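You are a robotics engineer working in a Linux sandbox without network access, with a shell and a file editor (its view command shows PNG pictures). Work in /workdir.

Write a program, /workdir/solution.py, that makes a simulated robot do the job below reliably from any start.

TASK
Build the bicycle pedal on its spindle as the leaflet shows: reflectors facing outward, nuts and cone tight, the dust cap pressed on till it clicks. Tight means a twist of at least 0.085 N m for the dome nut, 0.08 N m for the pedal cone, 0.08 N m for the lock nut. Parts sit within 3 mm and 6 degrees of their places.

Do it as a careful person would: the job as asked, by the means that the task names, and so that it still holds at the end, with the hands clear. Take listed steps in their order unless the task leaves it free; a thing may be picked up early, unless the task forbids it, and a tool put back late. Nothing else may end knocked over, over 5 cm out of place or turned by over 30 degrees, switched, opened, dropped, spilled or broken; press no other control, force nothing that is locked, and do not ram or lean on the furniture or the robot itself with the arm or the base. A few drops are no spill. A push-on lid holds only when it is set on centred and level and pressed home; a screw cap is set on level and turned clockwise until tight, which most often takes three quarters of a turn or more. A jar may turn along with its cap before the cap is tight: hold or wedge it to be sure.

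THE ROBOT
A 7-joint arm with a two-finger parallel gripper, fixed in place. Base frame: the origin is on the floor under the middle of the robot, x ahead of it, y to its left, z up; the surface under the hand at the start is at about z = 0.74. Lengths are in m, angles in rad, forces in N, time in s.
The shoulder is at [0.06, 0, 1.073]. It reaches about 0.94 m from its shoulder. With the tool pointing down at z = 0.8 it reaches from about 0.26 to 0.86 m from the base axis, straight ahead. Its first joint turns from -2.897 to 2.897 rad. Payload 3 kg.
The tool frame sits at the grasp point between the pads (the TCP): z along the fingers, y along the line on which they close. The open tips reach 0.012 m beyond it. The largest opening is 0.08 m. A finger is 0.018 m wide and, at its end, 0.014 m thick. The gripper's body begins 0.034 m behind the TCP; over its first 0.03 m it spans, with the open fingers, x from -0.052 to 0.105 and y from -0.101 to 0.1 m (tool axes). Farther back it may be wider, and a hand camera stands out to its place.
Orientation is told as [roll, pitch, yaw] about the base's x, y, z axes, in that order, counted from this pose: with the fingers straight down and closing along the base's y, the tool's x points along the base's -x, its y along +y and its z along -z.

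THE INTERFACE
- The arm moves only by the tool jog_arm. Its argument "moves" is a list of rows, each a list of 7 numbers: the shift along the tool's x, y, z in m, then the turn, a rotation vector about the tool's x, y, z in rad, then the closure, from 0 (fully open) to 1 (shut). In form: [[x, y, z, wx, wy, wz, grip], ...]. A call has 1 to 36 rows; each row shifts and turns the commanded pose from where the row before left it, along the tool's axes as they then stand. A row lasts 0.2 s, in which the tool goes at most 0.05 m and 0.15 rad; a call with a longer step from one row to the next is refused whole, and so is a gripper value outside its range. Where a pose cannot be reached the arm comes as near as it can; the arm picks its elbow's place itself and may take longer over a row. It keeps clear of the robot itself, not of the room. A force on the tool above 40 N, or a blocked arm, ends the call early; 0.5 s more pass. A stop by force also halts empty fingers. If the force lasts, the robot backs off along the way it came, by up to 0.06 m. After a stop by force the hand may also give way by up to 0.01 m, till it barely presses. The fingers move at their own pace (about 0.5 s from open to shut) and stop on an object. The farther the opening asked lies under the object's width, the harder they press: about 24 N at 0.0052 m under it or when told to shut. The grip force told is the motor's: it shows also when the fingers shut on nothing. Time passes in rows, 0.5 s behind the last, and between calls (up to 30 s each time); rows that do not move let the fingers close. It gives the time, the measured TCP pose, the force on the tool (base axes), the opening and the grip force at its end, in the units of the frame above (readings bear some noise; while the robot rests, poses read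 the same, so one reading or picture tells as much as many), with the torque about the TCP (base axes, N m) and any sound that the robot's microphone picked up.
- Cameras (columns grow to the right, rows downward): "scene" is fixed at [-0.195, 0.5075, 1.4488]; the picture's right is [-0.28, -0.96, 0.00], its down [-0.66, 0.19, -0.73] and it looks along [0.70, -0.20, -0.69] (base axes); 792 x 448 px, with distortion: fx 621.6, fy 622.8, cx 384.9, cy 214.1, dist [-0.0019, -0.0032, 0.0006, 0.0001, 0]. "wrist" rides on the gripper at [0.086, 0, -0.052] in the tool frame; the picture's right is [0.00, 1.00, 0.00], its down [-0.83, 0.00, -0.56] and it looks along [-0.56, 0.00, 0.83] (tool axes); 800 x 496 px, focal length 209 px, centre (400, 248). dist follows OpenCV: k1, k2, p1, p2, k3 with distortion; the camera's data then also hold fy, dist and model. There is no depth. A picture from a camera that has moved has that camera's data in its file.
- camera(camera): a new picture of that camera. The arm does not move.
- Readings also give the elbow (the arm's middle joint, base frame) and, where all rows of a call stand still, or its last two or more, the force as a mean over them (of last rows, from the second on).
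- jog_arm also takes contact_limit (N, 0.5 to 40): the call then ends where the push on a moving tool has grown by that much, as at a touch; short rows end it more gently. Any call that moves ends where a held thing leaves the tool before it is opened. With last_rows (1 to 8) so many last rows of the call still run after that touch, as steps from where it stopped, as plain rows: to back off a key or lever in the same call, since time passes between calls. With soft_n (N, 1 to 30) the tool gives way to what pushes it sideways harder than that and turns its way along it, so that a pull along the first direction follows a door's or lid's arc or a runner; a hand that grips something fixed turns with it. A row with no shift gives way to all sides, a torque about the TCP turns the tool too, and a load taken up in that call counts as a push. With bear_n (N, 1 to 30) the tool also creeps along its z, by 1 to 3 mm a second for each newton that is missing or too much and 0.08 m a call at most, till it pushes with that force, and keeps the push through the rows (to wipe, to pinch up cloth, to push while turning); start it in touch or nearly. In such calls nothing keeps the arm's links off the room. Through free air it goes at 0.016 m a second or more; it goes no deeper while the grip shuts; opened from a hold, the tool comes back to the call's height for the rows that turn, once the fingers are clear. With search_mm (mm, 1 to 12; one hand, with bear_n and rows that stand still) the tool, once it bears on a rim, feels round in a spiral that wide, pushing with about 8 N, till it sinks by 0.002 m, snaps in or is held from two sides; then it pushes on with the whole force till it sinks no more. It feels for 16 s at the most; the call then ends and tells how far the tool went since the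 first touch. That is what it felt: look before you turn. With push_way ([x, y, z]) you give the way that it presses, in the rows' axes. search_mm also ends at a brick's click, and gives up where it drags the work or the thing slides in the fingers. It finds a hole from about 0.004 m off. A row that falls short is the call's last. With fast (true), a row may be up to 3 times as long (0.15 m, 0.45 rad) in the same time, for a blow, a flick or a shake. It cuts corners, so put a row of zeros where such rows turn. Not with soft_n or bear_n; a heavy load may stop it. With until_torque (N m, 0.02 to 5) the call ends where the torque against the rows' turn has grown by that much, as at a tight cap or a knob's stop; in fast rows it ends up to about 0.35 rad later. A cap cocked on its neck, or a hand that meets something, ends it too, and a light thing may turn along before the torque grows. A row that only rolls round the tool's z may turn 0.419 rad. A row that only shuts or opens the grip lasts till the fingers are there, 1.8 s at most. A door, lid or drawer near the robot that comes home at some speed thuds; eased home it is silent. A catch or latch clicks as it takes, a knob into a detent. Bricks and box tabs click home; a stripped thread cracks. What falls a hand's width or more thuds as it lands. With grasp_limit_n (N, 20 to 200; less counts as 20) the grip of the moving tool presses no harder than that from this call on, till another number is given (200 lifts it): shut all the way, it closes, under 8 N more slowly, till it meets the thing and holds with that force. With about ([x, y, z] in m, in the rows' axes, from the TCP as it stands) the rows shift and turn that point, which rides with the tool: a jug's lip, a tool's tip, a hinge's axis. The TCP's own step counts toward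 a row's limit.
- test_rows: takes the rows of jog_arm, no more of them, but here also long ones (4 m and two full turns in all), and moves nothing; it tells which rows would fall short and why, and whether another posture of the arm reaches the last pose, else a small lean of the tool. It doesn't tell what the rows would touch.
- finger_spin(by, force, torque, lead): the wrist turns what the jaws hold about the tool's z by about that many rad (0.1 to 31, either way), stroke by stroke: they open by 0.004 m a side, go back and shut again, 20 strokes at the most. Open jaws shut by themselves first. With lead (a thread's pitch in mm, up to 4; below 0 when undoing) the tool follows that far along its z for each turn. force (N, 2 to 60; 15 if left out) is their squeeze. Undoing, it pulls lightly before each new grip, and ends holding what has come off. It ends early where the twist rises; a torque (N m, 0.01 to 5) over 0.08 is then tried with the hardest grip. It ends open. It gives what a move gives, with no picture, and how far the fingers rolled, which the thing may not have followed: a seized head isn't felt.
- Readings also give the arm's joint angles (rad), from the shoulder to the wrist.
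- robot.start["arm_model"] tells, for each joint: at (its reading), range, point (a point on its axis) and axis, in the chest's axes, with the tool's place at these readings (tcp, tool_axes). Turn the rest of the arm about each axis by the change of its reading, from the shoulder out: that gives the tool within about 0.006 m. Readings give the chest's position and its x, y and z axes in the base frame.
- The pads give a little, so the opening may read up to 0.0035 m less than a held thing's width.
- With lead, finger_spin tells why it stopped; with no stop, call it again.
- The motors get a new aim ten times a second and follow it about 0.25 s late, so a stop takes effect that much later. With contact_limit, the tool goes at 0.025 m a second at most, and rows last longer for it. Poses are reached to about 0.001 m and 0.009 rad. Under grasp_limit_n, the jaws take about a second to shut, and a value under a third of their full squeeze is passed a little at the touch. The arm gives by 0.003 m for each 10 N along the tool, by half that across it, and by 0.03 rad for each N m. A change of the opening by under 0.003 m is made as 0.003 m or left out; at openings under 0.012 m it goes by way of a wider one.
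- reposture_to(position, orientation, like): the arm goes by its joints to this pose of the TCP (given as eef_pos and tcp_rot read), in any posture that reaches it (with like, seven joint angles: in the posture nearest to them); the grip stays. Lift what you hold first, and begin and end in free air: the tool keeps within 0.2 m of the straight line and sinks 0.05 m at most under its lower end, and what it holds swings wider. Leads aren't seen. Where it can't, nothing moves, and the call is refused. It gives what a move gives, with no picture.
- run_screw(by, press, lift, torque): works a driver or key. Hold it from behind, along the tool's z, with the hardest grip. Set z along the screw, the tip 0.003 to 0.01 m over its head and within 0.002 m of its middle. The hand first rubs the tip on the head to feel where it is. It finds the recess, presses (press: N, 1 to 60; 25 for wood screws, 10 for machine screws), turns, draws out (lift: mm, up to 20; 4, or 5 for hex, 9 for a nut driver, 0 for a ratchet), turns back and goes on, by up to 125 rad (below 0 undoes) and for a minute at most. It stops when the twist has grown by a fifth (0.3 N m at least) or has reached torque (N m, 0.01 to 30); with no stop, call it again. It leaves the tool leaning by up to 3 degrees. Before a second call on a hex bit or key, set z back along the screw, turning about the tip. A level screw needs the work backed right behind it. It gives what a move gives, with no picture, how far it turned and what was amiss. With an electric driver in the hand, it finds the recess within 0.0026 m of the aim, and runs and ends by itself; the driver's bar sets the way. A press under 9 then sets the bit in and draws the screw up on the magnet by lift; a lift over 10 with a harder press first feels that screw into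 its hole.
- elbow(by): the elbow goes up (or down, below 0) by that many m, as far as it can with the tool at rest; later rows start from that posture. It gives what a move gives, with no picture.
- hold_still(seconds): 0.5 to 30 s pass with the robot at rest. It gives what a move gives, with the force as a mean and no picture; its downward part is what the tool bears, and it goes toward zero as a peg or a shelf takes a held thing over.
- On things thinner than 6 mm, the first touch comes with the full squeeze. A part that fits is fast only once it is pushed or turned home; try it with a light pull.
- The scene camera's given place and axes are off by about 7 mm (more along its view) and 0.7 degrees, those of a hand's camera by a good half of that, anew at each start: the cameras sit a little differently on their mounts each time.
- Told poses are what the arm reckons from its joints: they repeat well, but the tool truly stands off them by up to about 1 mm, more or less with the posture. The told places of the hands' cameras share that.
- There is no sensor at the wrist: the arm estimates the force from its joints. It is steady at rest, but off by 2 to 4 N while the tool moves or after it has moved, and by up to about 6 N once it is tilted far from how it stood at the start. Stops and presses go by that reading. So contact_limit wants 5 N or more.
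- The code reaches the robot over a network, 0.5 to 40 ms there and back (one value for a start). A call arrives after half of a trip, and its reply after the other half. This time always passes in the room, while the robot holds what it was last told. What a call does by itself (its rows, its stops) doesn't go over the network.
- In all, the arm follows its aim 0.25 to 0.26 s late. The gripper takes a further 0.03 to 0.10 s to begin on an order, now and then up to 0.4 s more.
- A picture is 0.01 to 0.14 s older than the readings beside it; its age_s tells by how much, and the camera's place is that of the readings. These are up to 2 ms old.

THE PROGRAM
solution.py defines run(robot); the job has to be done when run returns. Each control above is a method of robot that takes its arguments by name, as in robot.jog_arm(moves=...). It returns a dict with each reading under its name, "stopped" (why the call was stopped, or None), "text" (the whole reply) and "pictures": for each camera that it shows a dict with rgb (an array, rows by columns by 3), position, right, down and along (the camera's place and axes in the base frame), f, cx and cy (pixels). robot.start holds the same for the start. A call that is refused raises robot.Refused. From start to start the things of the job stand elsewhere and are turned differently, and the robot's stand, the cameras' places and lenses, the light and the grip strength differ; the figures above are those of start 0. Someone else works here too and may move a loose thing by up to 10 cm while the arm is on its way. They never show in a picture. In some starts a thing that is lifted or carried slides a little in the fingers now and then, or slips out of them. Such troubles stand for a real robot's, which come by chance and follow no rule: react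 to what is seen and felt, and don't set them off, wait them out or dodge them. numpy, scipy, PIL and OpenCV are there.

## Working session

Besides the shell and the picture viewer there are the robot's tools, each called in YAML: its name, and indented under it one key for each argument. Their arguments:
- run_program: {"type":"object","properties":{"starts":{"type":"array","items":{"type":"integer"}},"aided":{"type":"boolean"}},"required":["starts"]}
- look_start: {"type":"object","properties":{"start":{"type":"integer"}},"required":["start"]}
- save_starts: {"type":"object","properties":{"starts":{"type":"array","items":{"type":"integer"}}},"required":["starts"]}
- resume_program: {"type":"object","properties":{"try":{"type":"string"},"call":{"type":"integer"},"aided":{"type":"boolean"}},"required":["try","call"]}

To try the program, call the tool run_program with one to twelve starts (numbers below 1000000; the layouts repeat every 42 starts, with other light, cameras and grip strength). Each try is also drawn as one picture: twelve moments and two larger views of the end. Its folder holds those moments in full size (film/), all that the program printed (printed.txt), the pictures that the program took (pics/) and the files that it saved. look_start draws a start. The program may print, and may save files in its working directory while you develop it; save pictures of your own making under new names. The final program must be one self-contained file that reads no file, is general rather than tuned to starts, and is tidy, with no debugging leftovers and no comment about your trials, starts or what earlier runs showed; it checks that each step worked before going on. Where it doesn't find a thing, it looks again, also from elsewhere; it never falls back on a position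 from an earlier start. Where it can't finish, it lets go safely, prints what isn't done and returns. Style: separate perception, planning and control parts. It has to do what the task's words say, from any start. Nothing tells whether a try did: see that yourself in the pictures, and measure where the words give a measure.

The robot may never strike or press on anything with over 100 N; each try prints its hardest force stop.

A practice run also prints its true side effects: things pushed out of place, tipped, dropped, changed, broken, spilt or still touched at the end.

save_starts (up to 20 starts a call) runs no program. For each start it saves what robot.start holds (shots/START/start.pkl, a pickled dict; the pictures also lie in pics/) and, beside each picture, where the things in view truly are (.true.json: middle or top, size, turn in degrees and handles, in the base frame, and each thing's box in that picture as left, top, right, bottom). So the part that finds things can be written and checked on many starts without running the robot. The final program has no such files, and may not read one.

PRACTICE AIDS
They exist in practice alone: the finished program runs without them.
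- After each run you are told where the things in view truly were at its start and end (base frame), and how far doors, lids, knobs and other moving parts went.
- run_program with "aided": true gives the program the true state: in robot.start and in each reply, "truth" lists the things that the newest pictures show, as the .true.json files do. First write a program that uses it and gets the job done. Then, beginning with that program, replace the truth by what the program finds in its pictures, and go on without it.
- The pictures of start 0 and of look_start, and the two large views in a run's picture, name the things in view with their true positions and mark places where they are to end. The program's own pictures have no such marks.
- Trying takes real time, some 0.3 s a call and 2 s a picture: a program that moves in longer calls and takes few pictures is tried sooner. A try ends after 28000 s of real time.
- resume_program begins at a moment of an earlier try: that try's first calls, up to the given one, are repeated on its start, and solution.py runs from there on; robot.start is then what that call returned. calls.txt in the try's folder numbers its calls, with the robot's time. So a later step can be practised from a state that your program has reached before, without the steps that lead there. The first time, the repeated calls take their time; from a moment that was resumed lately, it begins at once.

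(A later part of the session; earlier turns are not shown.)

View /workdir/tmp/m1.png

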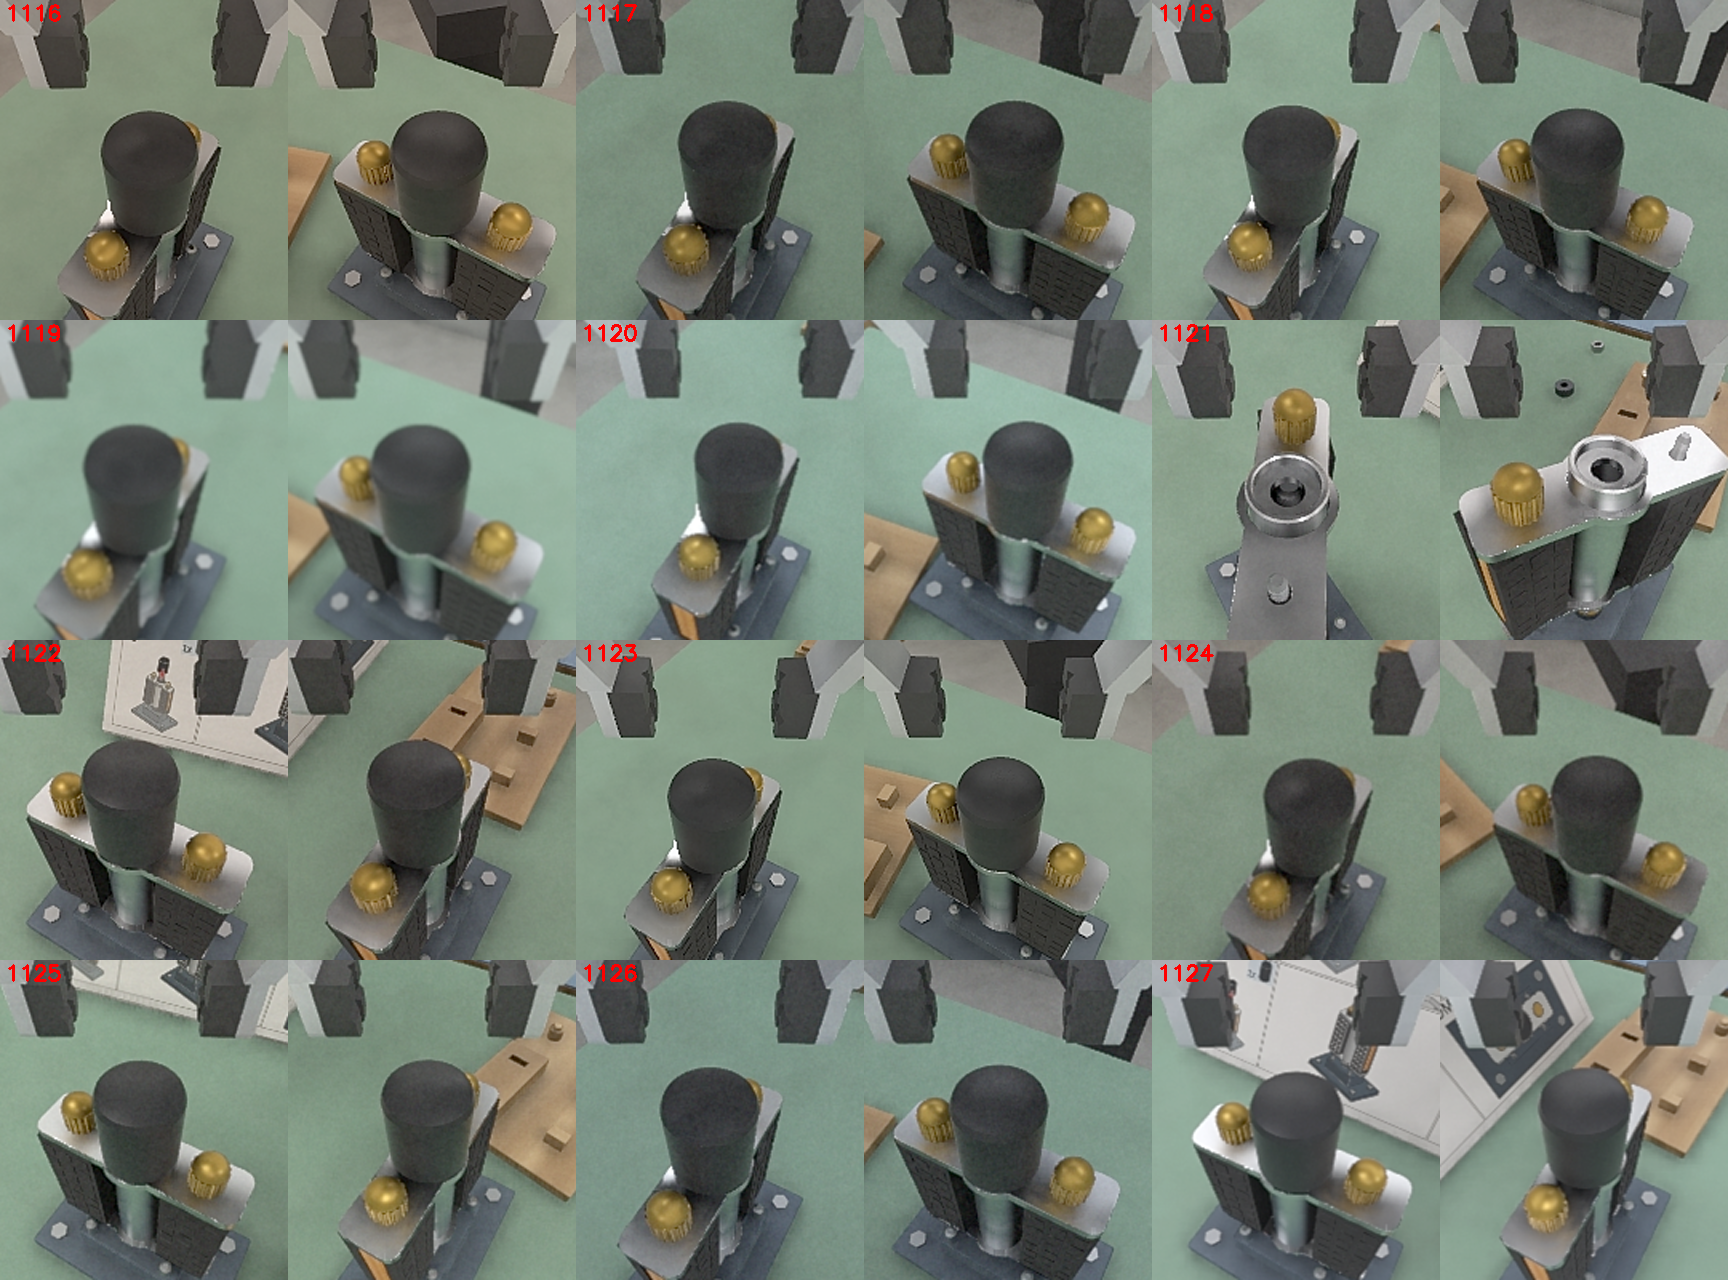

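View /workdir/runs/062_start1121/film.png

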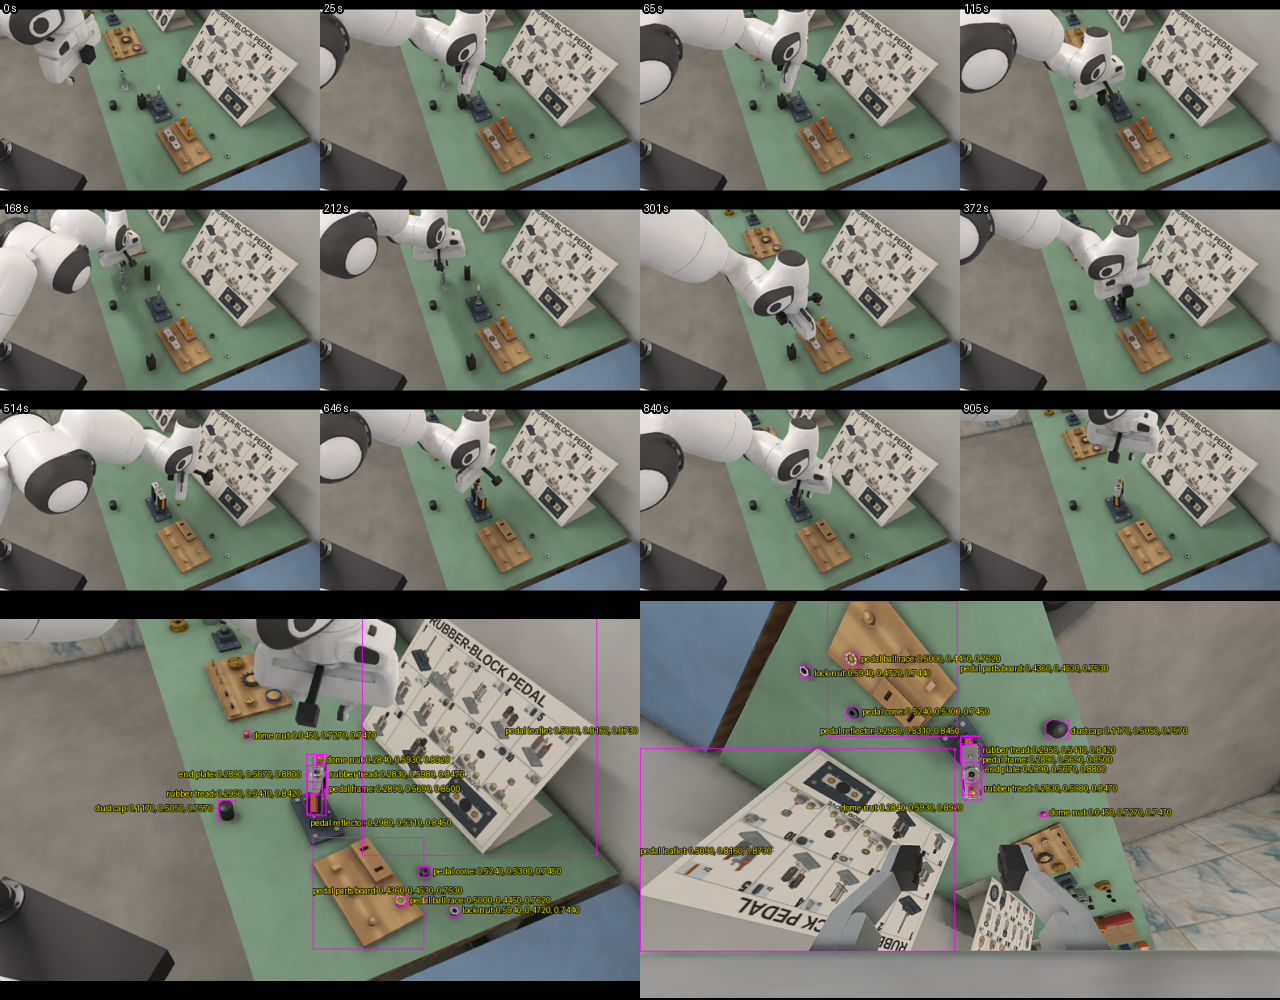

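```bash
cd /workdir; wc -l runs/062_start1121/calls.txt; head -5 runs/062_start1121/calls.txt | cut -c1-250; cat tmp/p4.py; cat tmp/lib4.py
```

```text
464 runs/062_start1121/calls.txt
1 0.0 s test_rows
2 0.9 s jog_arm
3 4.0 s jog_arm
4 4.0 s camera
5 6.5 s jog_arm
exec(open('/workdir/tmp/lib4.py').read())
run=sys.argv[1]; a,b=map(int,sys.argv[2:4])
shop,V,P=shop_from_pics(run)
ims=[]
for k in P:
    if a<=k<=b:
        v=V(k); T=v.tool; print(k,T[:3,3].round(),'%.0f'%np.degrees(lean_of(T[2,:3])),end='; ')
        im=cv2.rotate(cv2.imread(P[k]['file']),cv2.ROTATE_180)[110:330,300:500]; im=(255*(im/255)**.7).astype(np.uint8); cv2.putText(im,str(k),(4,16),0,.6,(0,0,255),2); ims.append(im)
sheet(ims,9)
exec(open('/workdir/tmp/lib3.py').read())
import json,os
def pics(run):
    d=rundir(run); F=sorted(glob.glob(d+'/pics/*_wrist.png'),key=lambda f:int(f.split('/')[-1].split('_')[0]))[1:]
    calls=[int(l.split()[0]) for l in open(d+'/calls.txt') if l.strip().endswith('camera')]
    out={}
    for c,f in zip(calls,F):
        p=Shot(json.load(open(f[:-3]+'json'))); p['file']=f; out[c]=p
    return out
def shop_from_pics(run,first=0):
    P=pics(run); c=f'/workdir/tmp/cache_{run}.pkl'; L=list(P.values())[first:first+10]
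    if not os.path.exists(c):
        V=[View(p,CAMERA_MOUNT,80) for p in L]; far=V[:3]+V[9:]; near=V[3:9]
        tray,stand=find_work(Evidence(far[:2]),SHOULDER,900,.6); leaf=find_leaflet(Evidence(far[:2]),stand)
        stand,mount,score=calibrate(refined(Evidence(near),STAND_PATTERN,stand),near,far)
        ev=Evidence(near+far); leaf=refined(ev,LEAFLET_PATTERN,leaf); tray=fit_pose(TRAY,refined(ev,TRAY_PATTERN,tray),near+far,ON_TABLE,COARSE)
        cl=min(1,score/SHARP)
        for v in V: v.clarity=cl
        parts=[Part(k,tray@p,p,stowed=True) for k,p in TRAY_PLACES]+[Part(k,stand,lost=True) for k in LOOSE_KINDS]
        shop=Workshop(None); shop.stand,shop.tray,shop.leaflet,shop.parts=stand,tray,leaf,parts
        table=table_top(ev,stand[:3,3])
        for _ in range(2): find_parts(near+far,parts,stand[:3,3],table,shop.obstacles())
        pickle.dump((stand,tray,leaf,mount,cl,[p.pose for p in parts]),open(c,'wb'))
    stand,tray,leaf,mount,cl,poses=pickle.load(open(c,'rb'))
    V=[View(p,mount,80,cl) for p in L]
    shop=Workshop(None); shop.stand,shop.tray,shop.leaflet=stand,tray,leaf
    shop.evidence=Evidence(V); shop.table=table_top(shop.evidence,stand[:3,3])
    shop.parts=[Part(k,tray@p,p,stowed=True) for k,p in TRAY_PLACES]+[Part(k,q) for k,q in zip(LOOSE_KINDS,poses[5:])]
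    shop.background=Evidence(V,shop.obstacles()[3:])
    return shop,(lambda call,gap=10: View(P[call],mount,gap,cl)),P
def advance(shop,n):
    """the first n steps are done"""
    asm=Assembly(shop)
    for st in asm.to_do[:n]:
        st.part=next(p for p in shop.parts if p.kind is st.kind and not p.fitted); st.part.pose=asm.seat_of(st); st.part.fitted=True; st.part.stowed=False
    return asm
```

```bash
cd /workdir && awk '$2>490 && $2<700' runs/062_start1121/calls.txt | awk '{printf "%s:%s:%s  ", $1,$2,substr($4,1,4)}'; echo; python3 tmp/p4.py 062_start1121 250 360 2>&1 | tail -5
```

```text
287:491.1:jog_  288:493.2:jog_  289:494.1:jog_  290:495.6:jog_  291:497.6:jog_  292:497.6:came  293:502.6:jog_  294:502.6:came  295:507.4:jog_  296:508.3:jog_  297:514.3:jog_  298:514.3:came  299:515.7:jog_  300:515.7:came  301:518.7:jog_  302:519.6:jog_  303:520.3:jog_  304:526.4:jog_  305:528.2:jog_  306:528.2:came  307:532.3:jog_  308:532.3:came  309:535.7:test  310:537.4:jog_  311:537.4:came  312:537.5:test  313:541.0:jog_  314:541.0:came  315:541.1:test  316:544.7:jog_  317:545.7:elbo  318:545.7:came  319:551.6:jog_  320:552.5:jog_  321:558.5:jog_  322:558.5:came  323:560.0:jog_  324:560.0:came  325:563.0:jog_  326:563.9:jog_  327:563.9:came  328:565.3:jog_  329:570.3:jog_  330:570.3:came  331:571.6:jog_  332:572.7:jog_  333:573.8:jog_  334:574.9:jog_  335:576.4:jog_  336:578.8:jog_  337:579.7:jog_  338:582.0:jog_  339:590.0:jog_  340:590.9:jog_  341:598.8:jog_  342:599.7:jog_  343:608.2:jog_  344:609.1:jog_  345:617.6:jog_  346:618.6:jog_  347:626.7:jog_  348:627.6:jog_  349:636.3:jog_  350:637.2:jog_  351:645.6:jog_  352:646.6:jog_  353:654.9:jog_  354:655.8:jog_  355:664.3:jog_  356:665.2:jog_  357:666.1:jog_  358:672.1:fing  359:674.5:jog_  360:680.5:fing  361:682.8:jog_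  362:689.4:fing  363:691.8:jog_  364:697.8:fing  
251 [448. 489. 853.] -0; 253 [445. 490. 835.] -0; 256 [445. 490. 809.] -0; 259 [316. 544. 918.] -0; 268 [274. 576. 912.] 0; 270 [297. 575. 912.] 0; 274 [397. 447. 850.] 0; 276 [394. 448. 796.] 0; 279 [394. 448. 770.] 0; 282 [288. 570. 902.] 1; 292 [274. 577. 912.] -0; 294 [297. 575. 912.] 0; 298 [361. 625. 850.] -0; 300 [358. 625. 779.] -0; 306 [274. 567. 912.] -0; 308 [288. 582. 912.] 0; 311 [356. 623. 870.] 0; 314 [361. 625. 870.] 0; 318 [356. 628. 870.] 0; 322 [391. 578. 850.] 0; 324 [393. 581. 778.] 0; 327 [393. 582. 753.] 0; 330 [272. 593. 884.] 0; 
```

```bash
cd /workdir && cat src/g_job.py
```

```text
# ======================================================================================
# The leaflet's steps
# ======================================================================================

STROKE = pi / 3
ALONG = (0, pi)
FRAME_Z, TREAD_Z, PLATE_Z = 38.5, 3.1, 71.0


@dataclass(eq=False)
class Step:
    name: str
    kind: Kind
    seat: np.ndarray        # where the part belongs, counted from its carrier
    carrier: "Step"         # the step whose part takes it; None for the stand
    entry: float            # how far over its seat the part first meets the spindle, a rod or the slot
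    stop: float             # how far over its seat it is let go, or meets its thread
    headings: tuple = ()    # for a part that is round or a nut: those of the hand that keep clear of the rest
    pitch: float = 0.0      # of its thread
    twist: float = 0.0      # N m to which it is tightened
    part: Part = None
    attempts: int = 0
    fast: bool = False      # the nut has been tightened, or the cap pressed home


def leaflet_steps():
    sides, turning = (turn(), turn(z=pi)), tuple(heading + STROKE / 2 for heading in ALONG)
    frame = Step("frame", FRAME_KIND, shift(z=FRAME_Z), None, 104.5, 0)
    treads = [Step("tread", TREAD_KIND, side @ shift(ROD_X, 0, TREAD_Z), frame, 80, 0) for side in sides]
    return [
        Step("lower ball race", RACE_KIND, shift(z=36.5), None, 106.5, 75.5, ALL_ROUND),
        frame,
        *treads,
        *(Step("reflector", REFLECTOR_KIND, shift(9.7, 0, 8), tread, 60, 19) for tread in treads),
        Step("end plate", PLATE_KIND, shift(z=PLATE_Z), frame, 33.5, 0),
        *(Step("dome nut", DOME_KIND, side @ shift(ROD_X, 0, PLATE_Z + 4), frame, 8, 5.5, turning, 0.8, 0.1)
          for side in sides),
        Step("upper ball race", RACE_KIND, shift(z=117.8), None, 25.2, 5, (-0.4, 0, 0.4, pi - 0.4, pi, pi + 0.4)),
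        Step("cone", CONE_KIND, shift(z=123.1), None, 20, 4.5, turning, 1.0, 0.12),
        Step("lock nut", LOCK_NUT_KIND, shift(z=133.1), None, 10, 7, ALL_ROUND, 1.0, 0.12),
        Step("dust cap", CAP_KIND, shift(z=75.4), frame, 35, 3.5, ALL_ROUND),
    ]


class Assembly:
    """Builds the pedal."""

    def __init__(self, shop):
        self.shop, self.arm = shop, shop.arm
        self.to_do, self.done = leaflet_steps(), []

    @property
    def frame(self):
        return next(part for part in self.shop.parts if part.kind is FRAME_KIND)

    @property
    def treads(self):
        return [step for step in self.done if step.kind is TREAD_KIND]

    def seat_of(self, step):
        return (self.shop.stand if step.carrier is None else step.carrier.part.pose) @ step.seat

    def best_seat(self, step, hold):
        """Of a part's equivalent poses in its seat, the one that suits the arm best with this hold; and its cost."""
        seat, options = self.seat_of(step), []
        if step.headings:
            spins = np.array(step.headings) - heading_of(inv(hold))
        else:
            spins = np.arange(0, 2 * pi - 0.01, step.kind.period)
        for spin in spins:
            tool = seat @ turn(z=spin) @ inv(hold)
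            tools = [tool, tool @ turn(z=STROKE)] if step.pitch else [tool]
            if all(reachable(tool, 0) for tool in tools):
                options.append((max(map(twist_cost, tools)), seat @ turn(z=spin)))
        return min(options, key=lambda option: option[0], default=(np.inf, None))[::-1]

    # ---- Checking ----

    def inspect(self, count=2):
        """Views of the pedal from that many sides. The frame has some play, and what it carries goes with it."""
        shop, tools = self.shop, []
        hang = max([0] + [highest(shape, hold) for shape, hold in shop.load()])
        for heading in np.arange(12) * pi / 6:
            tool = drawn_in(shop.stand @ tool_pose((0, 0, max(172, 160 + hang)), heading) @ shift(x=-15))
            if reachable(tool) and heading % pi > 0.1 and (count > 2 or heading % (pi / 2) > 0.1):
                tools.append(tool)
        tools.sort(key=twist_of)
        now = twist_of(self.arm.aim)
        spans = [tools[first:first + 3 * count - 2:3] for first in range(len(tools))]
        spans = [span for span in spans if len(span) == max(map(len, spans))]
        chosen = min((way for span in spans for way in (span, span[::-1])), key=lambda way: abs(twist_of(way[0]) - now))
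        views = [shop.look_from(tool) for tool in chosen]
        for top in [step for step in self.done if step.kind in (FRAME_KIND, PLATE_KIND)][-1:]:
            over = top.seat if top.carrier else np.eye(4)
            pose = fit_pose(top.kind.shape, self.frame.pose @ over, views, FRAME_PLAY, FINE, shop.screens(top.part))
            self.carry_along(self.frame, pose @ inv(over))
            note(' frame', ps(inv(self.shop.stand) @ self.frame.pose))  #D
        for step in self.treads:
            self.measure(step, views)
        return views

    def carry_along(self, part, pose):
        """Gives a part on the pedal a new pose, and those that it carries with it."""
        for step in self.done:
            if step.carrier and step.carrier.part is part:
                self.carry_along(step.part, pose @ inv(part.pose) @ step.part.pose)
        part.pose = pose

    def measure(self, step, views):
        """Takes the pose of a part on the pedal anew. Returns whether it is seen there."""
        part, seat = step.part, self.seat_of(step)
        pose, score = fit_seated(part.kind, seat, views, self.shop.screens(part))
        note(' seen', step.name, ps(inv(seat) @ pose), '%.2f' % score)  #D
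        if score > SEATED:
            self.carry_along(part, pose)
        return score > SEATED

    def offset(self, step):
        return inv(self.seat_of(step)) @ step.part.pose

    def review(self, step):
        """Looks at the pedal. Returns whether the step's part is on it; if it should be but is not, it is lost."""
        shop, part = self.shop, step.part
        views = self.inspect(3 if step.kind in (FRAME_KIND, TREAD_KIND, CAP_KIND) else 2)
        if shop.held is part or norm((part.pose - shop.stand)[:2, 3]) > 50:
            return False
        part.lost = not (self.measure(step, views) or self.measure(step, self.inspect(4)))
        return not part.lost

    def is_home(self, step):
        """Pictures tell heights only roughly, so a part that stays where it is when worked on is given more leeway."""
        offset = self.offset(step)
        if (step.pitch or step.kind is CAP_KIND) and not step.fast:
            return False
        return norm(offset[:3, 3]) < min(1.1 + 0.5 * step.attempts, 2.8) and tilt_of(offset) < 0.07

    def askew(self, step):
        return abs(yaw_of(self.offset(step)))

    # ---- Fitting ----

    def line_up(self, goal):
        """Brings the held part to a pose, always by the same short way so that the joints' play repeats."""
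        arm, hold = self.arm, self.shop.hold
        tool = goal @ inv(hold)
        run_in = carry(turn(z=bearing_of(goal[:3, 3])), [0, 2, 4])
        for _ in range(4):
            arm.move(shift(*run_in) @ tool, tool, tool, sync=False)
            miss = (goal - arm.measured @ hold)[:2, 3]
            if norm(miss) < 0.2:
                break
            tool = shift(*miss) @ tool
        note('  line', miss.round(2))  #D
        return tool

    def lower(self, tool, seat, step):
        """Lowers the held part till its stop or till it sticks, slowly where it may; returns how far over its seat."""
        left = (self.arm.measured @ self.shop.hold - seat)[2, 3]
        while True:
            levels = [left]
            while levels[-1] > step.stop - 1:
                delicate = levels[-1] > step.entry - 5 or levels[-1] < step.stop + 9
                levels.append(levels[-1] - (1.2 if delicate else 3.5))
            self.arm.move(*(shift(z=level) @ tool for level in (*levels[1:-1], step.stop - 1)), contact_limit=7)
            before, left = left, (self.arm.measured @ self.shop.hold - seat)[2, 3]
            note('  lowered to', (self.arm.measured @ self.shop.hold - seat)[:3, 3].round(2), self.arm.force, bool(self.arm.reading['stopped']))  #D
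            if left < step.stop + 1.2 or before - left < 1.2:
                return left

    def insert(self, step):
        """Threads the held part on as far as its stop; where it sticks, it is lifted a little and tried aside."""
        shop = self.shop
        seat, left = self.best_seat(step, shop.hold)[0], step.entry
        if seat is None:
            shop.put_down()
            raise Setback(f"the {step.name} cannot be fitted as it was held")
        shop.travel(shift(z=step.entry + 10) @ seat @ inv(shop.hold))
        shop.check_hold()
        tag(step.name + ' hover')  #D
        for hop in hops(step.kind):
            rise = left + 1.5
            tool = shift(z=-rise) @ self.line_up(shift(z=rise) @ seat @ hop)
            if self.lower(tool, seat, step) > step.stop + 1.2:
                shop.check_hold()
            left = (self.arm.measured @ shop.hold - seat)[2, 3]
            if left < step.stop + 1.2:
                return
        raise Setback(f"the {step.name} sticks {left:.0f} mm over its seat")

    def feel_for_thread(self, step):
        """A nut that is upside down, which may not show, slides past the thread when it is pushed on."""
        arm, shop = self.arm, self.shop
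        start = arm.aim
        arm.move(shift(z=2 - step.stop) @ start, shift(z=1 - step.stop) @ start, stride=1.2, contact_limit=7)
        note('  felt', (arm.measured @ shop.hold - self.seat_of(step))[:3, 3].round(1), arm.force)  #D
        if (arm.measured @ shop.hold - self.seat_of(step))[2, 3] < 0.4 * step.stop:
            shop.hold, step.part.pose = overturned(step.kind, shop.hold), overturned(step.kind, step.part.pose)
            raise Setback(f"the {step.name} misses its thread, and may be upside down")
        arm.move(start, sync=False)

    def fit(self, step):
        """Puts the held part on the pedal and lets go of it; a nut is screwed down, and the cap pressed on."""
        step.fast = False
        self.insert(step)
        if step.kind is CAP_KIND:
            step.fast = self.arm.press(shift(z=-step.stop) @ self.arm.aim, 28)
        if step.kind in (CONE_KIND, LOCK_NUT_KIND):
            self.feel_for_thread(step)
        if step.pitch:
            self.arm.roll(STROKE)
        self.shop.release(8)
        if step.pitch:
            self.screw_down(step, step.stop)

    def hand_at(self, step, place):
        """A pose of the hand, fingers down, with the TCP at a place that is counted from the step's seat."""
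        for grip in (tool_pose(place, heading) for heading in ALONG):
            seat = self.best_seat(step, inv(grip))[0]
            if seat is not None:
                return seat @ grip
        raise Setback(f"the hand cannot get at the {step.name}")

    def approach(self, tool, gap):
        """Lowers the hand, opened that wide, to a pose on the pedal."""
        self.shop.rise(TABLE_Z + 172)
        self.arm.jaws(gap)
        self.shop.travel(shift(z=max(20, TABLE_Z + 172 - tool[2, 3])) @ tool)

    def screw_down(self, step, rise):
        """Runs a nut down from that far over its seat, the last turns with an eye on the twist, and tightens it."""
        arm, start = self.arm, self.hand_at(step, (0, 0, TIP + 2.3))
        arm.go(start)
        arm.strokes(round((rise / step.pitch - 2.3) * 2 * pi / STROKE), STROKE, start)
        stroke = partial(arm.spin, start, by=STROKE, lead=step.pitch)
        resisted = False
        for _ in range(24):
            if stroke(torque=step.twist):
                stroke(torque=1.4 * step.twist)
                resisted, step.fast = True, stroke(torque=step.twist)
            if step.fast or arm.gap < step.kind.width + 3:
                return
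        step.fast = resisted    # the thread is used up by now, so the fingers have been slipping on a tight nut

    def square_up(self, step, lag):
        """Takes a tread by its outer end and turns it into line, and beyond that by the angle by which it lags.

        The frame goes along first, as far as its pegs let it.
        """
        error = yaw_of(self.offset(step))
        play = wrap(yaw_of(self.frame.pose) - yaw_of(self.shop.stand), pi) + np.sign(error) * 0.04
        goal = self.frame.pose @ turn(z=-play) @ step.seat @ turn(z=-np.sign(error) * lag)
        grip = min((tool_pose((16, 0, 61.5), heading) for heading in ALONG),
                   key=lambda grip: (not reachable(goal @ grip, 0), twist_cost(goal @ grip)))
        start = self.seat_of(step) @ turn(z=error) @ grip
        self.approach(start, 44)
        self.arm.reach_down(start)
        self.arm.jaws(0)
        self.arm.move(goal @ grip, goal @ grip, sweep=0.03, sync=False)
        self.arm.jaws(36)

    def mend(self, step):
        """Works on a part that is on the pedal, but not home."""
        shop, kind = self.shop, step.kind
        rise = self.offset(step)[2, 3]
        note(' MEND', step.name, '%.1f' % rise)  #D
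        if step.pitch:
            start = self.hand_at(step, (0, 0, TIP + 2.3))
            self.approach(start, kind.width + 8)
            self.arm.reach_down(start)
            if rise < 1:    # the twist of a nut that is tight already does not rise, so it is eased first
                self.arm.roll(STROKE)
                self.arm.strokes(3, -STROKE, self.arm.aim)
            self.screw_down(step, min(rise, step.stop))
            step.fast |= rise < 1 and step.attempts > 2     # not even the hardest grip moves it
        elif kind is REFLECTOR_KIND or kind is CAP_KIND and (step.fast or step.attempts % 4):
            top = self.hand_at(step, (4 * (kind is REFLECTOR_KIND), 0, kind.shape.skeleton[:, 2].max() + TIP))
            self.approach(shift(z=rise) @ top, 0)
            self.arm.go(shift(z=rise + 8) @ top)
            clicked = self.arm.press(top, 30 + 2 * step.attempts if kind is CAP_KIND else 6)
            step.fast |= clicked or rise < 0.6      # a cap that is home already does not click again
        else:
            tool = step.part.pose @ inv(self.seat_of(step)) @ self.hand_at(step, (0, 0, kind.grip_height))
            self.approach(tool, kind.width + 12)
            shop.grip(step.part, Grasp(tool, kind.width))
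            self.fit(step)

    def attempt(self, step):
        """Takes a step up from whatever state the last attempt has left, and checks the outcome."""
        shop = self.shop
        step.attempts += 1
        on_pedal = step.attempts > 1 and self.review(step)
        if not (on_pedal and self.is_home(step)):
            if on_pedal:
                self.mend(step)
            else:
                shop.fetch(step.part)
                self.fit(step)
            shop.rise(TABLE_Z + 172)
            if not (self.review(step) and self.is_home(step)):
                raise Setback(f"the {step.name} is not in its place")

    def straighten(self, last_chance):
        """The treads can turn on their rods while the other parts are fitted. The cap will be in the way of them."""
        count, tolerance, lag = (4, 0.04, 0.03) if last_chance else (2, 0.17, 0.0)
        if last_chance:
            self.inspect(count)
        for _ in range(8):
            worst = max(self.treads, key=self.askew, default=None)
            if worst is None or self.askew(worst) < tolerance:
                return
            note(' SQUARE %.1f lag %.1f' % (np.degrees(self.askew(worst)), np.degrees(lag)))  #D
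            side = np.sign(yaw_of(self.offset(worst)))
            self.square_up(worst, lag)
            self.inspect(count)
            lag = np.clip(lag + side * yaw_of(self.offset(worst)), 0, 0.2)

    def choose_part(self, step):
        """Of the parts that are left for a step, the nearest of those that can be taken as they rest."""
        def trouble(part):
            return part.lost, not any(fitting_grasps(part, self.shop.room(part))), norm(part.pose[:2, 3])

        parts = [part for part in self.shop.parts if part.kind is step.kind and not part.fitted]
        for part in parts:
            part.use_cost = lambda hold: max(self.best_seat(step, turn(z=slip) @ hold)[1] for slip in (-0.08, 0.08))
        return min(parts, key=trouble)

    def build(self):
        shop = self.shop
        while self.to_do:
            step = self.to_do[0]
            note('STEP', step.name)  #D
            shop.persist(partial(self.straighten, step.kind is CAP_KIND))
            step.part = self.choose_part(step)
            inject(self, step)  #D
            shop.persist(partial(self.attempt, step))
            step.part.fitted = True
            self.done.append(self.to_do.pop(0))

    def faults(self):
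        return ([f"the {step.name} is not fitted" for step in self.to_do]
                + [f"a tread stands {np.degrees(self.askew(step)):.0f} degrees askew"
                   for step in self.treads if self.askew(step) > np.radians(6)])


def run(robot):
    robot = Spy(robot)  #D
    shop = Workshop(Arm(robot))
    robot.arm = shop.arm  #D
    assembly = Assembly(shop)
    try:
        shop.persist(shop.survey, 3)
        shop.clear_the_way()
        assembly.build()
    except Exception as reason:     # whatever has gone wrong, the hand still has to let go safely
        print(f"Stopped: {reason}.")
        import traceback; note('EXC', traceback.format_exc())  #D
    finally:  #D
        dump()  #D
    shop.withdraw()
    faults = assembly.faults()
    print(f"Not done: {'; '.join(faults)}." if faults else "The pedal is built.")
```

```bash
cd /workdir && cat src/f_workshop.py
```

```text
# ======================================================================================
# Finding and fetching parts
# ======================================================================================

class Workshop:
    """Knows where things are, and fetches parts."""

    def __init__(self, arm):
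        self.arm = arm
        self.stand = self.tray = self.leaflet = self.table = None
        self.evidence = self.background = None      # the survey's views: whole, and with the kit's parts left out
        self.other_leaflets, self.other_trays, self.parts, self.failed_grasps = [], [], [], []
        self.held = self.hold = self.taken_with = None

    def fixtures(self):
        things = (STAND, self.stand), (TRAY, self.tray), *product([LEAFLET], [self.leaflet, *self.other_leaflets])
        return [(shape, pose) for shape, pose in things if pose is not None]

    def obstacles(self, *but):
        return self.fixtures() + [(part.kind.shape, part.pose) for part in self.parts
                                  if not part.lost and part not in (self.held, *but)]

    def loose_parts(self, *but):
        return [part for part in self.parts if not (part.fitted or part.lost or part in (self.held, *but))]

    def screens(self, part):
        """The things that may hide a part from the camera."""
        at = self.arm.aim if part is self.held else part.pose
        return [(shape, pose) for shape, pose in self.obstacles(part) if norm((pose - at)[:2, 3]) < 130 + shape.radius]

    def room(self, *but):
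        return Room(self.table, self.evidence, self.obstacles(*but) + self.other_trays, self.failed_grasps)

    def load(self):
        return [(self.held.kind.shape, self.hold)] if self.held else []

    def travel(self, goal):
        self.arm.go(*route(self.arm.aim, goal, self.arm.gap, self.obstacles(), self.load()))
        if self.has_dropped():
            raise Dropped
        self.arm.raise_elbow()

    def look_from(self, tool):
        self.travel(tool)
        view = self.arm.look()
        view.hand += [(shape, view.tool @ hold) for shape, hold in self.load()]
        return view

    def look_at(self, place, twists):
        """Close views of a place, one for each twist with which the arm gets there."""
        arm, views = self.arm, []
        for twist in twists:
            for tool in islice(viewpoints(place, twist, arm.gap, self.obstacles()), 4):
                if arm.can_reach(*route(arm.aim, tool, arm.gap, self.obstacles())):
                    views.append(self.look_from(tool))
                    break
        return views

    def rise(self, height, stride=15):
        self.arm.go(drawn_in(shift(z=max(0, height - self.arm.aim[2, 3])) @ self.arm.aim, 4), stride=stride)

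    # ---- Finding ----

    def first_views(self):
        """The pictures at the start, then ones from a sweep high over the tables."""
        pictures = self.arm.robot.start["pictures"]
        yield View(pictures["scene"])
        yield View(pictures["wrist"], self.arm.mount, self.arm.gap)
        first = bearing_of(self.arm.aim[:3, 3])
        for bearing in (*np.arange(first, 1.9, 0.5), *np.arange(1.5, -1.9, -0.5)):
            self.arm.go(sweep_lookout(bearing))
            yield self.arm.look()

    def find_fixtures(self):
        """Finds the tray, the stand and the leaflet; returns the views from above that showed them."""
        if not self.arm.can_reach(sweep_lookout(0.8)):
            self.arm.come_to_front()
        self.arm.raise_elbow()
        self.rise(LOOKOUT_Z)
        for view in self.first_views():
            work = find_work(Evidence([view]), SHOULDER, 900, 0.6)
            if work:
                tray, stand = work
                near = np.sign(wrap(bearing_of(self.arm.aim[:3, 3]) - bearing_of(stand[:3, 3]))) or 1
                views = [self.look_from(lookout(stand[:3, 3], 130 * side)) for side in (near, -near)]
                evidence = Evidence(views)
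                work = find_work(evidence, tray[:3, 3], 150, 0.8)
                if work:
                    self.tray, self.stand = work
                    self.leaflet = find_leaflet(evidence, self.stand)
                    return views
        raise Unfinished("the stand and the tray of the pedal's kit were not found")

    def beside_stand(self, side):
        place = self.stand[:3, 3] + carry(turn(z=yaw_of(self.leaflet)), [270 * side, -20, 190])
        return within_reach(place, bearing_of(place))

    def survey(self):
        """Looks at the stand from all round, which also shows how the hand camera sits, and finds the parts."""
        far = self.find_fixtures()
        side = np.sign(wrap(bearing_of(self.arm.aim[:3, 3]) - bearing_of(self.stand[:3, 3]))) or 1
        far.append(self.look_from(self.beside_stand(side)))
        place = self.stand[:3, 3] + [0, 0, 170]
        near = [self.look_from(drawn_in(tool_pose(place, bearing_of(place) + twist) @ shift(x=-15)))
                for twist in np.radians([-100, -45, 10, 65, 120, 180])]
        far.append(self.look_from(self.beside_stand(-side)))
        self.stand, self.arm.mount, score = calibrate(refined(Evidence(near), STAND_PATTERN, self.stand), near, far)
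        note('stand', ps(self.stand), 'cal %.2f' % score, (inv(CAMERA_MOUNT) @ self.arm.mount)[:3, 3].round(1))  #D
        if score < 0.6 * SHARP:
            raise Setback("the pictures of the stand do not agree")
        for view in near + far:
            view.clarity = self.arm.clarity = min(1, score / SHARP)
        self.evidence = Evidence(near + far)
        self.leaflet = refined(self.evidence, LEAFLET_PATTERN, self.leaflet)
        self.other_leaflets = other_leaflets(self.evidence, self.leaflet)
        note('others', *map(ps, self.other_leaflets))  #D
        self.tray = fit_pose(TRAY, refined(self.evidence, TRAY_PATTERN, self.tray), near + far, ON_TABLE, COARSE)
        note('tray', ps(self.tray), 'leaflet', ps(self.leaflet))  #D
        self.parts = [Part(kind, self.tray @ place, place, stowed=True) for kind, place in TRAY_PLACES]
        self.parts += [Part(kind, self.stand, lost=True) for kind in LOOSE_KINDS]
        self.table = table_top(self.evidence, self.stand[:3, 3])
        self.other_trays = list(other_trays(self.evidence, self.table, self.tray))
        note('other trays', *(shape.corners[0][:4, :2].round().tolist() for shape, _ in self.other_trays))  #D
        for _ in range(2):      # the parts that are found first may hide others in some of the views
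            find_parts(near + far, self.parts, self.stand[:3, 3], self.table, self.obstacles())
        self.background = Evidence(near + far, self.obstacles()[len(self.fixtures()):])

    def follow_tray(self, views):
        """Follows the tray if it has been moved, with the parts that are still in it."""
        before, self.tray = self.tray, follow_tray(self.tray, views)
        for part in self.parts:
            if part.stowed and (part.lost or self.tray is not before):
                pose, score = settle(part.kind, [self.tray @ part.place], views, self.screens(part))
                note(' tray', ps(self.tray), part.kind.name, part.lost, '%.2f' % score)  #D
                if score > SEEN or not part.lost:
                    part.pose, part.lost = pose if score > SEEN else self.tray @ part.place, False

    def check_neighbours(self, views, place):
        """A falling part may knock others. Returns the loose parts round a place that are no longer where they were."""
        near = [part for part in self.loose_parts() if not part.stowed and norm(part.pose[:2, 3] - place[:2]) < 130]
        for part in near:
            pose, score = settle(part.kind, [part.pose], views, self.screens(part))
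            note(' neighbour', part.kind.name, 'moved %.1f %.2f' % (norm((pose - part.pose)[:3, 3]), score))  #D
            part.pose, part.lost = pose if score > SEEN else part.pose, 0 < score <= SEEN
        return [part for part in near if part.lost]

    def leads(self, part, views, centre, radius):
        """Places where the colour of a lost part shows anew, and the evidence for them."""
        steel = part.kind.colour == "steel"     # which does not show against the end plate
        evidence = Evidence(views, [thing for thing in self.obstacles()[2:] if steel or not is_ground(*thing)])
        ground = self.room().ground(grid(centre, radius, 3))
        return fresh_patches(evidence, self.background, part.kind, ground, self.table), evidence

    def sighting(self, part, views, place):
        """The pose that a lost part most likely has, near a place or back in the tray, and the merit of that."""
        seeds, evidence = self.leads(part, views, place, 130)
        options = list(stray_sightings(evidence, self.background, part.kind, seeds[:8], self.table, self.obstacles()))
        if part.place is not None:
            options.append(stowed_sighting(part, self.tray, views, self.obstacles()))
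        return best_of(options)

    def tours(self):
        """Ever more views for the search: none, two from high up, then those of two rounds lower down."""
        around = carry(upright(*self.stand[:3, 3], yaw_of(self.leaflet)),
                       [[0, -170, 0], [-220, -170, 0], [-220, 40, 0], [220, 40, 0], [220, -170, 0]])
        yield []
        yield [self.look_from(lookout(self.stand[:3, 3], 130 * side)) for side in SIDES]
        for places, twist in ((around, 0.3), (around[::-1], 2.4)):
            yield [view for place in places for view in self.look_at(place, [twist])]

    def locate(self, part):
        """Searches for a lost part: where it was last known, then ever farther afield. Returns whether it is found."""
        views, knocked, best = [], [], (None, 0.0)
        for index, tour in enumerate(self.tours()):
            views += tour
            visited, twists = [], np.array([0, 1.6, pi]) - 0.35 * index
            places = list(self.leads(part, views, self.stand[:3, 3], 480)[0][:4]) if tour else [part.pose[:3, 3]]
            while places and best[1] < CERTAIN:
                place = on_table(places.pop(0))
                if any(norm(place - other) < 60 for other in visited):
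                    continue
                visited.append(place)
                views += self.look_at(place, twists) or [self.look_from(lookout(place))]
                self.follow_tray(views[-3:])
                if not part.lost:
                    return True
                knocked += [(other, views[-3:]) for other in self.check_neighbours(views[-3:], place)]
                pose, merit = self.sighting(part, views[-3:], place)
                note(' SIGHTING', part.kind.name, place.round(), pose is not None and ps(pose), '%.2f' % merit)  #D
                middle = on_table(carry(pose, part.kind.shape.middle)) if merit > LIKELY else place
                if all(norm(middle - other) >= 60 for other in visited):
                    places.insert(0, middle)
                else:
                    best = best_of([best, (pose, merit)])
            if best[1] > (CONVINCING if tour else CERTAIN):
                break
        else:
            find_parts(views, [part], self.stand[:3, 3], self.table, self.obstacles())
        self.accept(part, *best)
        for other, near in knocked:
            self.accept(other, *self.sighting(other, near, other.pose[:3, 3]))
        return not part.lost

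    def accept(self, part, pose, merit):
        if part.lost and merit > LIKELY:
            part.pose, part.lost = pose, False
            part.stowed = part.place is not None and norm((pose - self.tray @ part.place)[:3, 3]) < 3
            note(' accept', part.kind.name, ps(pose), '%.2f' % merit)  #D

    def confirm(self, part, views):
        """Checks that a part is where it was thought to be, and takes its pose anew.

        A faint match counts for more each time that a search has led back to the same spot.
        """
        guesses = [part.pose] if part.stowed else lookalikes(part.kind, part.pose)
        pose, score = settle(part.kind, guesses, views, self.screens(part))
        note(' confirm', part.kind.name, ps(pose), 'moved %.1f' % norm((pose - part.pose)[:3, 3]), '%.2f' % score)  #D
        doubts = sum(norm(place - part.pose[:3, 3]) < 8 for place in part.missed_at)
        if score < SEEN * max(0.5, 1 - 0.15 * doubts):
            part.lost, part.missed_at = True, (*part.missed_at, part.pose[:3, 3])
            raise Setback(f"the {part.kind.name} is not where it was")
        part.pose = pose

    # ---- Fetching ----

    def pick(self, part, plan):
        """Takes a part with the grasp that plan() gives, planning anew if the part turns out to rest otherwise."""
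        def as_expected(distance, angle):
            change = inv(expected) @ part.pose
            return norm(change[:3, 3]) < distance and norm(rotvec(change)) < angle

        arm, views = self.arm, []
        for distance in (1.5, 3, 5, 5):
            grasp, expected = plan(), part.pose
            if (not views or norm(rotvec(inv(arm.aim) @ grasp.tool)) > 0.3 or norm((arm.aim - grasp.tool)[:2, 3]) > 25
                    or abs(arm.gap - grasp.gap) > 3):
                self.rise(TABLE_Z + 110)
                arm.jaws(grasp.gap)
                views.append(self.look_from(drawn_in(shift(z=max(45, TABLE_Z + 110 - grasp.tool[2, 3])) @ grasp.tool)))
                self.confirm(part, views)
            if as_expected(distance, distance / 30):
                arm.go(drawn_in(shift(z=26) @ part.pose @ inv(expected) @ grasp.tool, 4))
                views.append(arm.look())
                self.confirm(part, views)
                if as_expected(distance + 3, 0.2):
                    tool = part.pose @ inv(expected) @ grasp.tool
                    return self.grip(part, replace(grasp, tool=shift(z=max(0, (grasp.tool - tool)[2, 3])) @ tool))
        raise Setback(f"the pictures of the {part.kind.name} do not agree")

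    def grip(self, part, grasp):
        """Lowers the open hand from over a part, closes it, looks how it holds the part, and lifts that."""
        arm, kind = self.arm, part.kind
        self.failed_grasps.append(grasp.tool)
        arm.reach_down(grasp.tool)
        arm.jaws(0)
        if not max(0.7 * min(kind.width, grasp.width) - 1, 1) < arm.gap < grasp.width + 3:
            part.lost = True
            raise Setback(f"the jaws closed to {arm.gap:.1f} mm on the {kind.name}")
        self.failed_grasps = []
        view = arm.look()
        tag(kind.name + ' gripped')  #D
        self.hold = hold_at_rest(kind, part.pose, view, self.screens(part))
        self.held, self.taken_with, part.stowed = part, Grasp(view.tool, arm.gap), False
        note(' took', kind.name, 'gap %.1f' % arm.gap, 'lean %.0f twist %.0f' % (np.degrees(lean_of(arm.aim[2, :3])), np.degrees(twist_of(arm.aim))), 'hold', ps(POINTING_DOWN @ self.hold))  #D
        for tool in way_out(arm.aim, arm.gap, self.obstacles(), self.load()):
            note(' WAY OUT', (tool - arm.aim)[:3, 3].round())  #D
            arm.move(tool, stride=4, contact_limit=9)
        self.rise(arm.aim[2, 3] + 25)

    def has_dropped(self):
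        return self.held and self.arm.gap < 0.4 * self.taken_with.width

    def check_hold(self):
        """Looks at how the part hangs in the fingers."""
        if self.has_dropped():
            raise Dropped
        self.hold = hold_in_flight(self.held.kind, self.hold, self.arm.look(), self.screens(self.held))

    def release(self, opening=10):
        part, self.held = self.held, None
        part.pose = self.arm.measured @ self.hold
        self.arm.jaws(self.arm.gap + opening)

    def landing(self, part, hold, width, spots, *via):
        """The best pose in which the arm can set a part down, coming by way of some others; or None."""
        room, start = self.room(part), (self.arm.aim, *via)[-1]
        for _, tool in islice(landings(part, hold, width, spots, room), 12):
            way = route(start, drawn_in(shift(z=15) @ tool, 4), width, room.obstacles, [(part.kind.shape, hold)])
            if self.arm.can_reach(*via, *way, tool):
                return tool
        return None

    def put_down(self):
        """Leaves the held part on the table, upright or one step nearer to that; failing this, where it was taken."""
        arm, part = self.arm, self.held
        tool = self.landing(part, self.hold, arm.gap, self.room().free_spots(part.pose[:3, 3]))
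        tool = self.taken_with.tool if tool is None else tool
        self.travel(drawn_in(shift(z=15) @ tool, 4))
        for _ in range(2):
            arm.move(shift(z=-0.5) @ tool, stride=1.5, contact_limit=6)
        self.release()
        self.rise(TABLE_Z + 120)
        note(' put down', part.kind.name, ps(part.pose), 'lean %.0f' % np.degrees(lean_of(arm.aim[2, :3])))  #D
        if tool is self.taken_with.tool:
            return
        if tilt_of(part.pose) < part.kind.steadiness + 0.1:
            part.pose = upright(*on_table(part.pose[:3, 3]), yaw_of(part.pose))
            part.lost = part.kind is REFLECTOR_KIND     # it topples easily, which a single view does not show
        else:
            flat = laid_flat(part.kind, part.pose, ())
            part.pose, part.lost = flat, norm(rotvec(inv(flat) @ part.pose)) > 0.4

    def bring_closer(self, part, others=rescuing_grasps):
        """Moves a part to a free spot within easy reach."""
        def plan():
            spots = self.room(part).free_spots(part.pose[:3, 3])
            for grasp in islice(moving_grasps(part, spots, self.room(part), others), 25):
                way = route(self.arm.aim, drawn_in(shift(z=60) @ grasp.tool), grasp.gap, self.obstacles())
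                if self.arm.can_reach(*way, grasp.tool) and self.landing(
                        part, inv(grasp.tool) @ part.pose, grasp.width, spots, *way) is not None:
                    return grasp
            raise NoGrasp(f"there is no way to take the {part.kind.name}")

        self.pick(part, plan)
        self.put_down()

    def make_room(self, part):
        """Moves aside the loose part that is most in the way of taking another."""
        loose = self.loose_parts(part)
        room, things = self.room(part, *loose), [(other.kind.shape, other.pose) for other in loose]
        grasp = next(moving_grasps(part, room.free_spots(part.pose[:3, 3]), room), None)
        gaps = clearances(grasp.tool, grasp.gap, things)[1:] if grasp else ()
        if min(gaps, default=np.inf) > 10:
            raise NoGrasp(f"there is no way to take the {part.kind.name}")
        note(' MAKE ROOM', loose[gaps.argmin()].kind.name, gaps.min())  #D
        self.bring_closer(loose[gaps.argmin()])

    def rake(self, part):
        """Pushes a part that is beyond the hand's reach along the table, with a tread as the rake."""
        def plan():
            for grasp in fitting_grasps(tread, self.room(tread)):
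                if any(raking_strokes(part, inv(grasp.tool) @ tread.pose, self.room(part, tread))):
                    return grasp
            raise NoGrasp(f"the {part.kind.name} is out of reach")

        arm = self.arm
        treads = [other for other in self.loose_parts(part) if other.kind is TREAD_KIND]
        if not treads:
            raise NoGrasp(f"the {part.kind.name} is out of reach")
        tread = min(treads, key=lambda tread: norm(tread.pose[:2, 3]))
        self.pick(tread, plan)
        for start, end in islice(raking_strokes(part, self.hold, self.room(part)), 1):
            note(' RAKE', ps(start), ps(end))  #D
            self.travel(drawn_in(shift(z=30) @ start, 4))
            self.check_hold()
            arm.reach_down(start)
            part.pose, part.lost = shift(*(end - start)[:3, 3]) @ part.pose, True
            arm.move(end, stride=4, contact_limit=9)
            self.rise(arm.aim[2, 3] + 40)
        self.put_down()

    def drag(self, part):
        """Draws a part out of a corner, with a fingertip bearing on it."""
        arm = self.arm
        for above, start, end in islice(dragging_strokes(part, self.room(part)), 12):
            if arm.can_reach(*route(arm.aim, above, OPEN, self.obstacles()), start, end):
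                note(' DRAG', ps(start), (end - start)[:3, 3].round())  #D
                self.rise(TABLE_Z + 110)
                arm.jaws(OPEN)
                self.travel(above)
                part.lost, self.failed_grasps = True, [start]
                arm.move(shift(z=4) @ start, stride=4, contact_limit=9)
                arm.move(shift(z=-4) @ start, shift(z=-4) @ start, stride=1.5, contact_limit=6)
                start, way = shift(z=-1.5) @ arm.aim, shift(*(end - start)[:3, 3])
                arm.move(start, start, sync=False)
                arm.move(way @ start, way @ start, stride=3, contact_limit=15)
                part.pose = way @ part.pose
                return self.rise(arm.aim[2, 3] + 40)
        raise NoGrasp(f"there is no way to take the {part.kind.name}")

    def make_accessible(self, part):
        """Does something about a part that cannot be taken for fitting as it rests."""
        remedies = self.bring_closer, self.make_room, self.rake, partial(self.bring_closer, others=searched_grasps)
        for remedy in (self.drag, *remedies) if len(self.failed_grasps) > 2 else (*remedies, self.drag):
            with suppress(NoGrasp):
                return remedy(part)
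        raise NoGrasp(f"there is no way to take the {part.kind.name}")

    def fetch(self, part):
        """Ends with the part in the fingers, in a hold that suits its fitting."""
        def plan():
            grasp = next(fitting_grasps(part, self.room(part)), None)
            if grasp is None or len(self.failed_grasps) > 2:
                raise NoGrasp(f"the {part.kind.name} cannot be taken as it rests")
            return grasp

        if self.held:
            self.put_down()
        for _ in range(7):
            if part.lost and not self.locate(part):
                raise Unfinished(f"the {part.kind.name} is nowhere to be seen")
            try:
                return self.pick(part, plan)
            except NoGrasp:
                self.make_accessible(part)
        raise Setback(f"the {part.kind.name} does not come to rest upright")

    def clear_the_way(self):
        """Brings closer those parts that are out of reach, or that the growing pedal would hem in."""
        def attempt(part):
            if self.held:
                self.put_down()
            room = Room(self.table, self.evidence, [*self.fixtures(), (WHOLE_PEDAL, self.stand)])
            with suppress(NoGrasp):
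                for _ in range(4):
                    if (not part.lost or self.locate(part)) and not any(fitting_grasps(part, room)):
                        self.make_accessible(part)

        for part in self.parts:
            if part.place is None:
                self.persist(lambda: attempt(part))

    # ---- Mending ----

    def persist(self, action, attempts=10):
        """Repeats an action until it goes through, drawing the hand back after each setback."""
        for _ in range(attempts):
            try:
                return action()
            except Setback as setback:
                print(f"Setback: {setback}.")
                note('SETBACK', setback, self.arm.aim[:3, 3].round())  #D
                self.draw_back()
        raise Unfinished("there were too many setbacks")

    def draw_back(self):
        """Lifts the hand clear, slowly in case it has caught on something, and takes note of a dropped part."""
        for _ in range(2):
            with suppress(Setback):
                if self.has_dropped():
                    self.held.pose, self.held.lost, self.held = self.arm.measured @ self.hold, True, None
                if not self.held and self.arm.closure == 1:
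                    self.arm.jaws(self.arm.gap + 10)
                return self.rise(max(TABLE_Z + 170, self.arm.aim[2, 3] + 20), stride=6)

    def withdraw(self):
        """Leaves what the hand holds on the table, and lifts the hand clear of everything."""
        def attempt():
            if self.held:
                self.put_down()
            self.rise(LOOKOUT_Z)

        with suppress(Exception):
            self.persist(attempt, 3)
```

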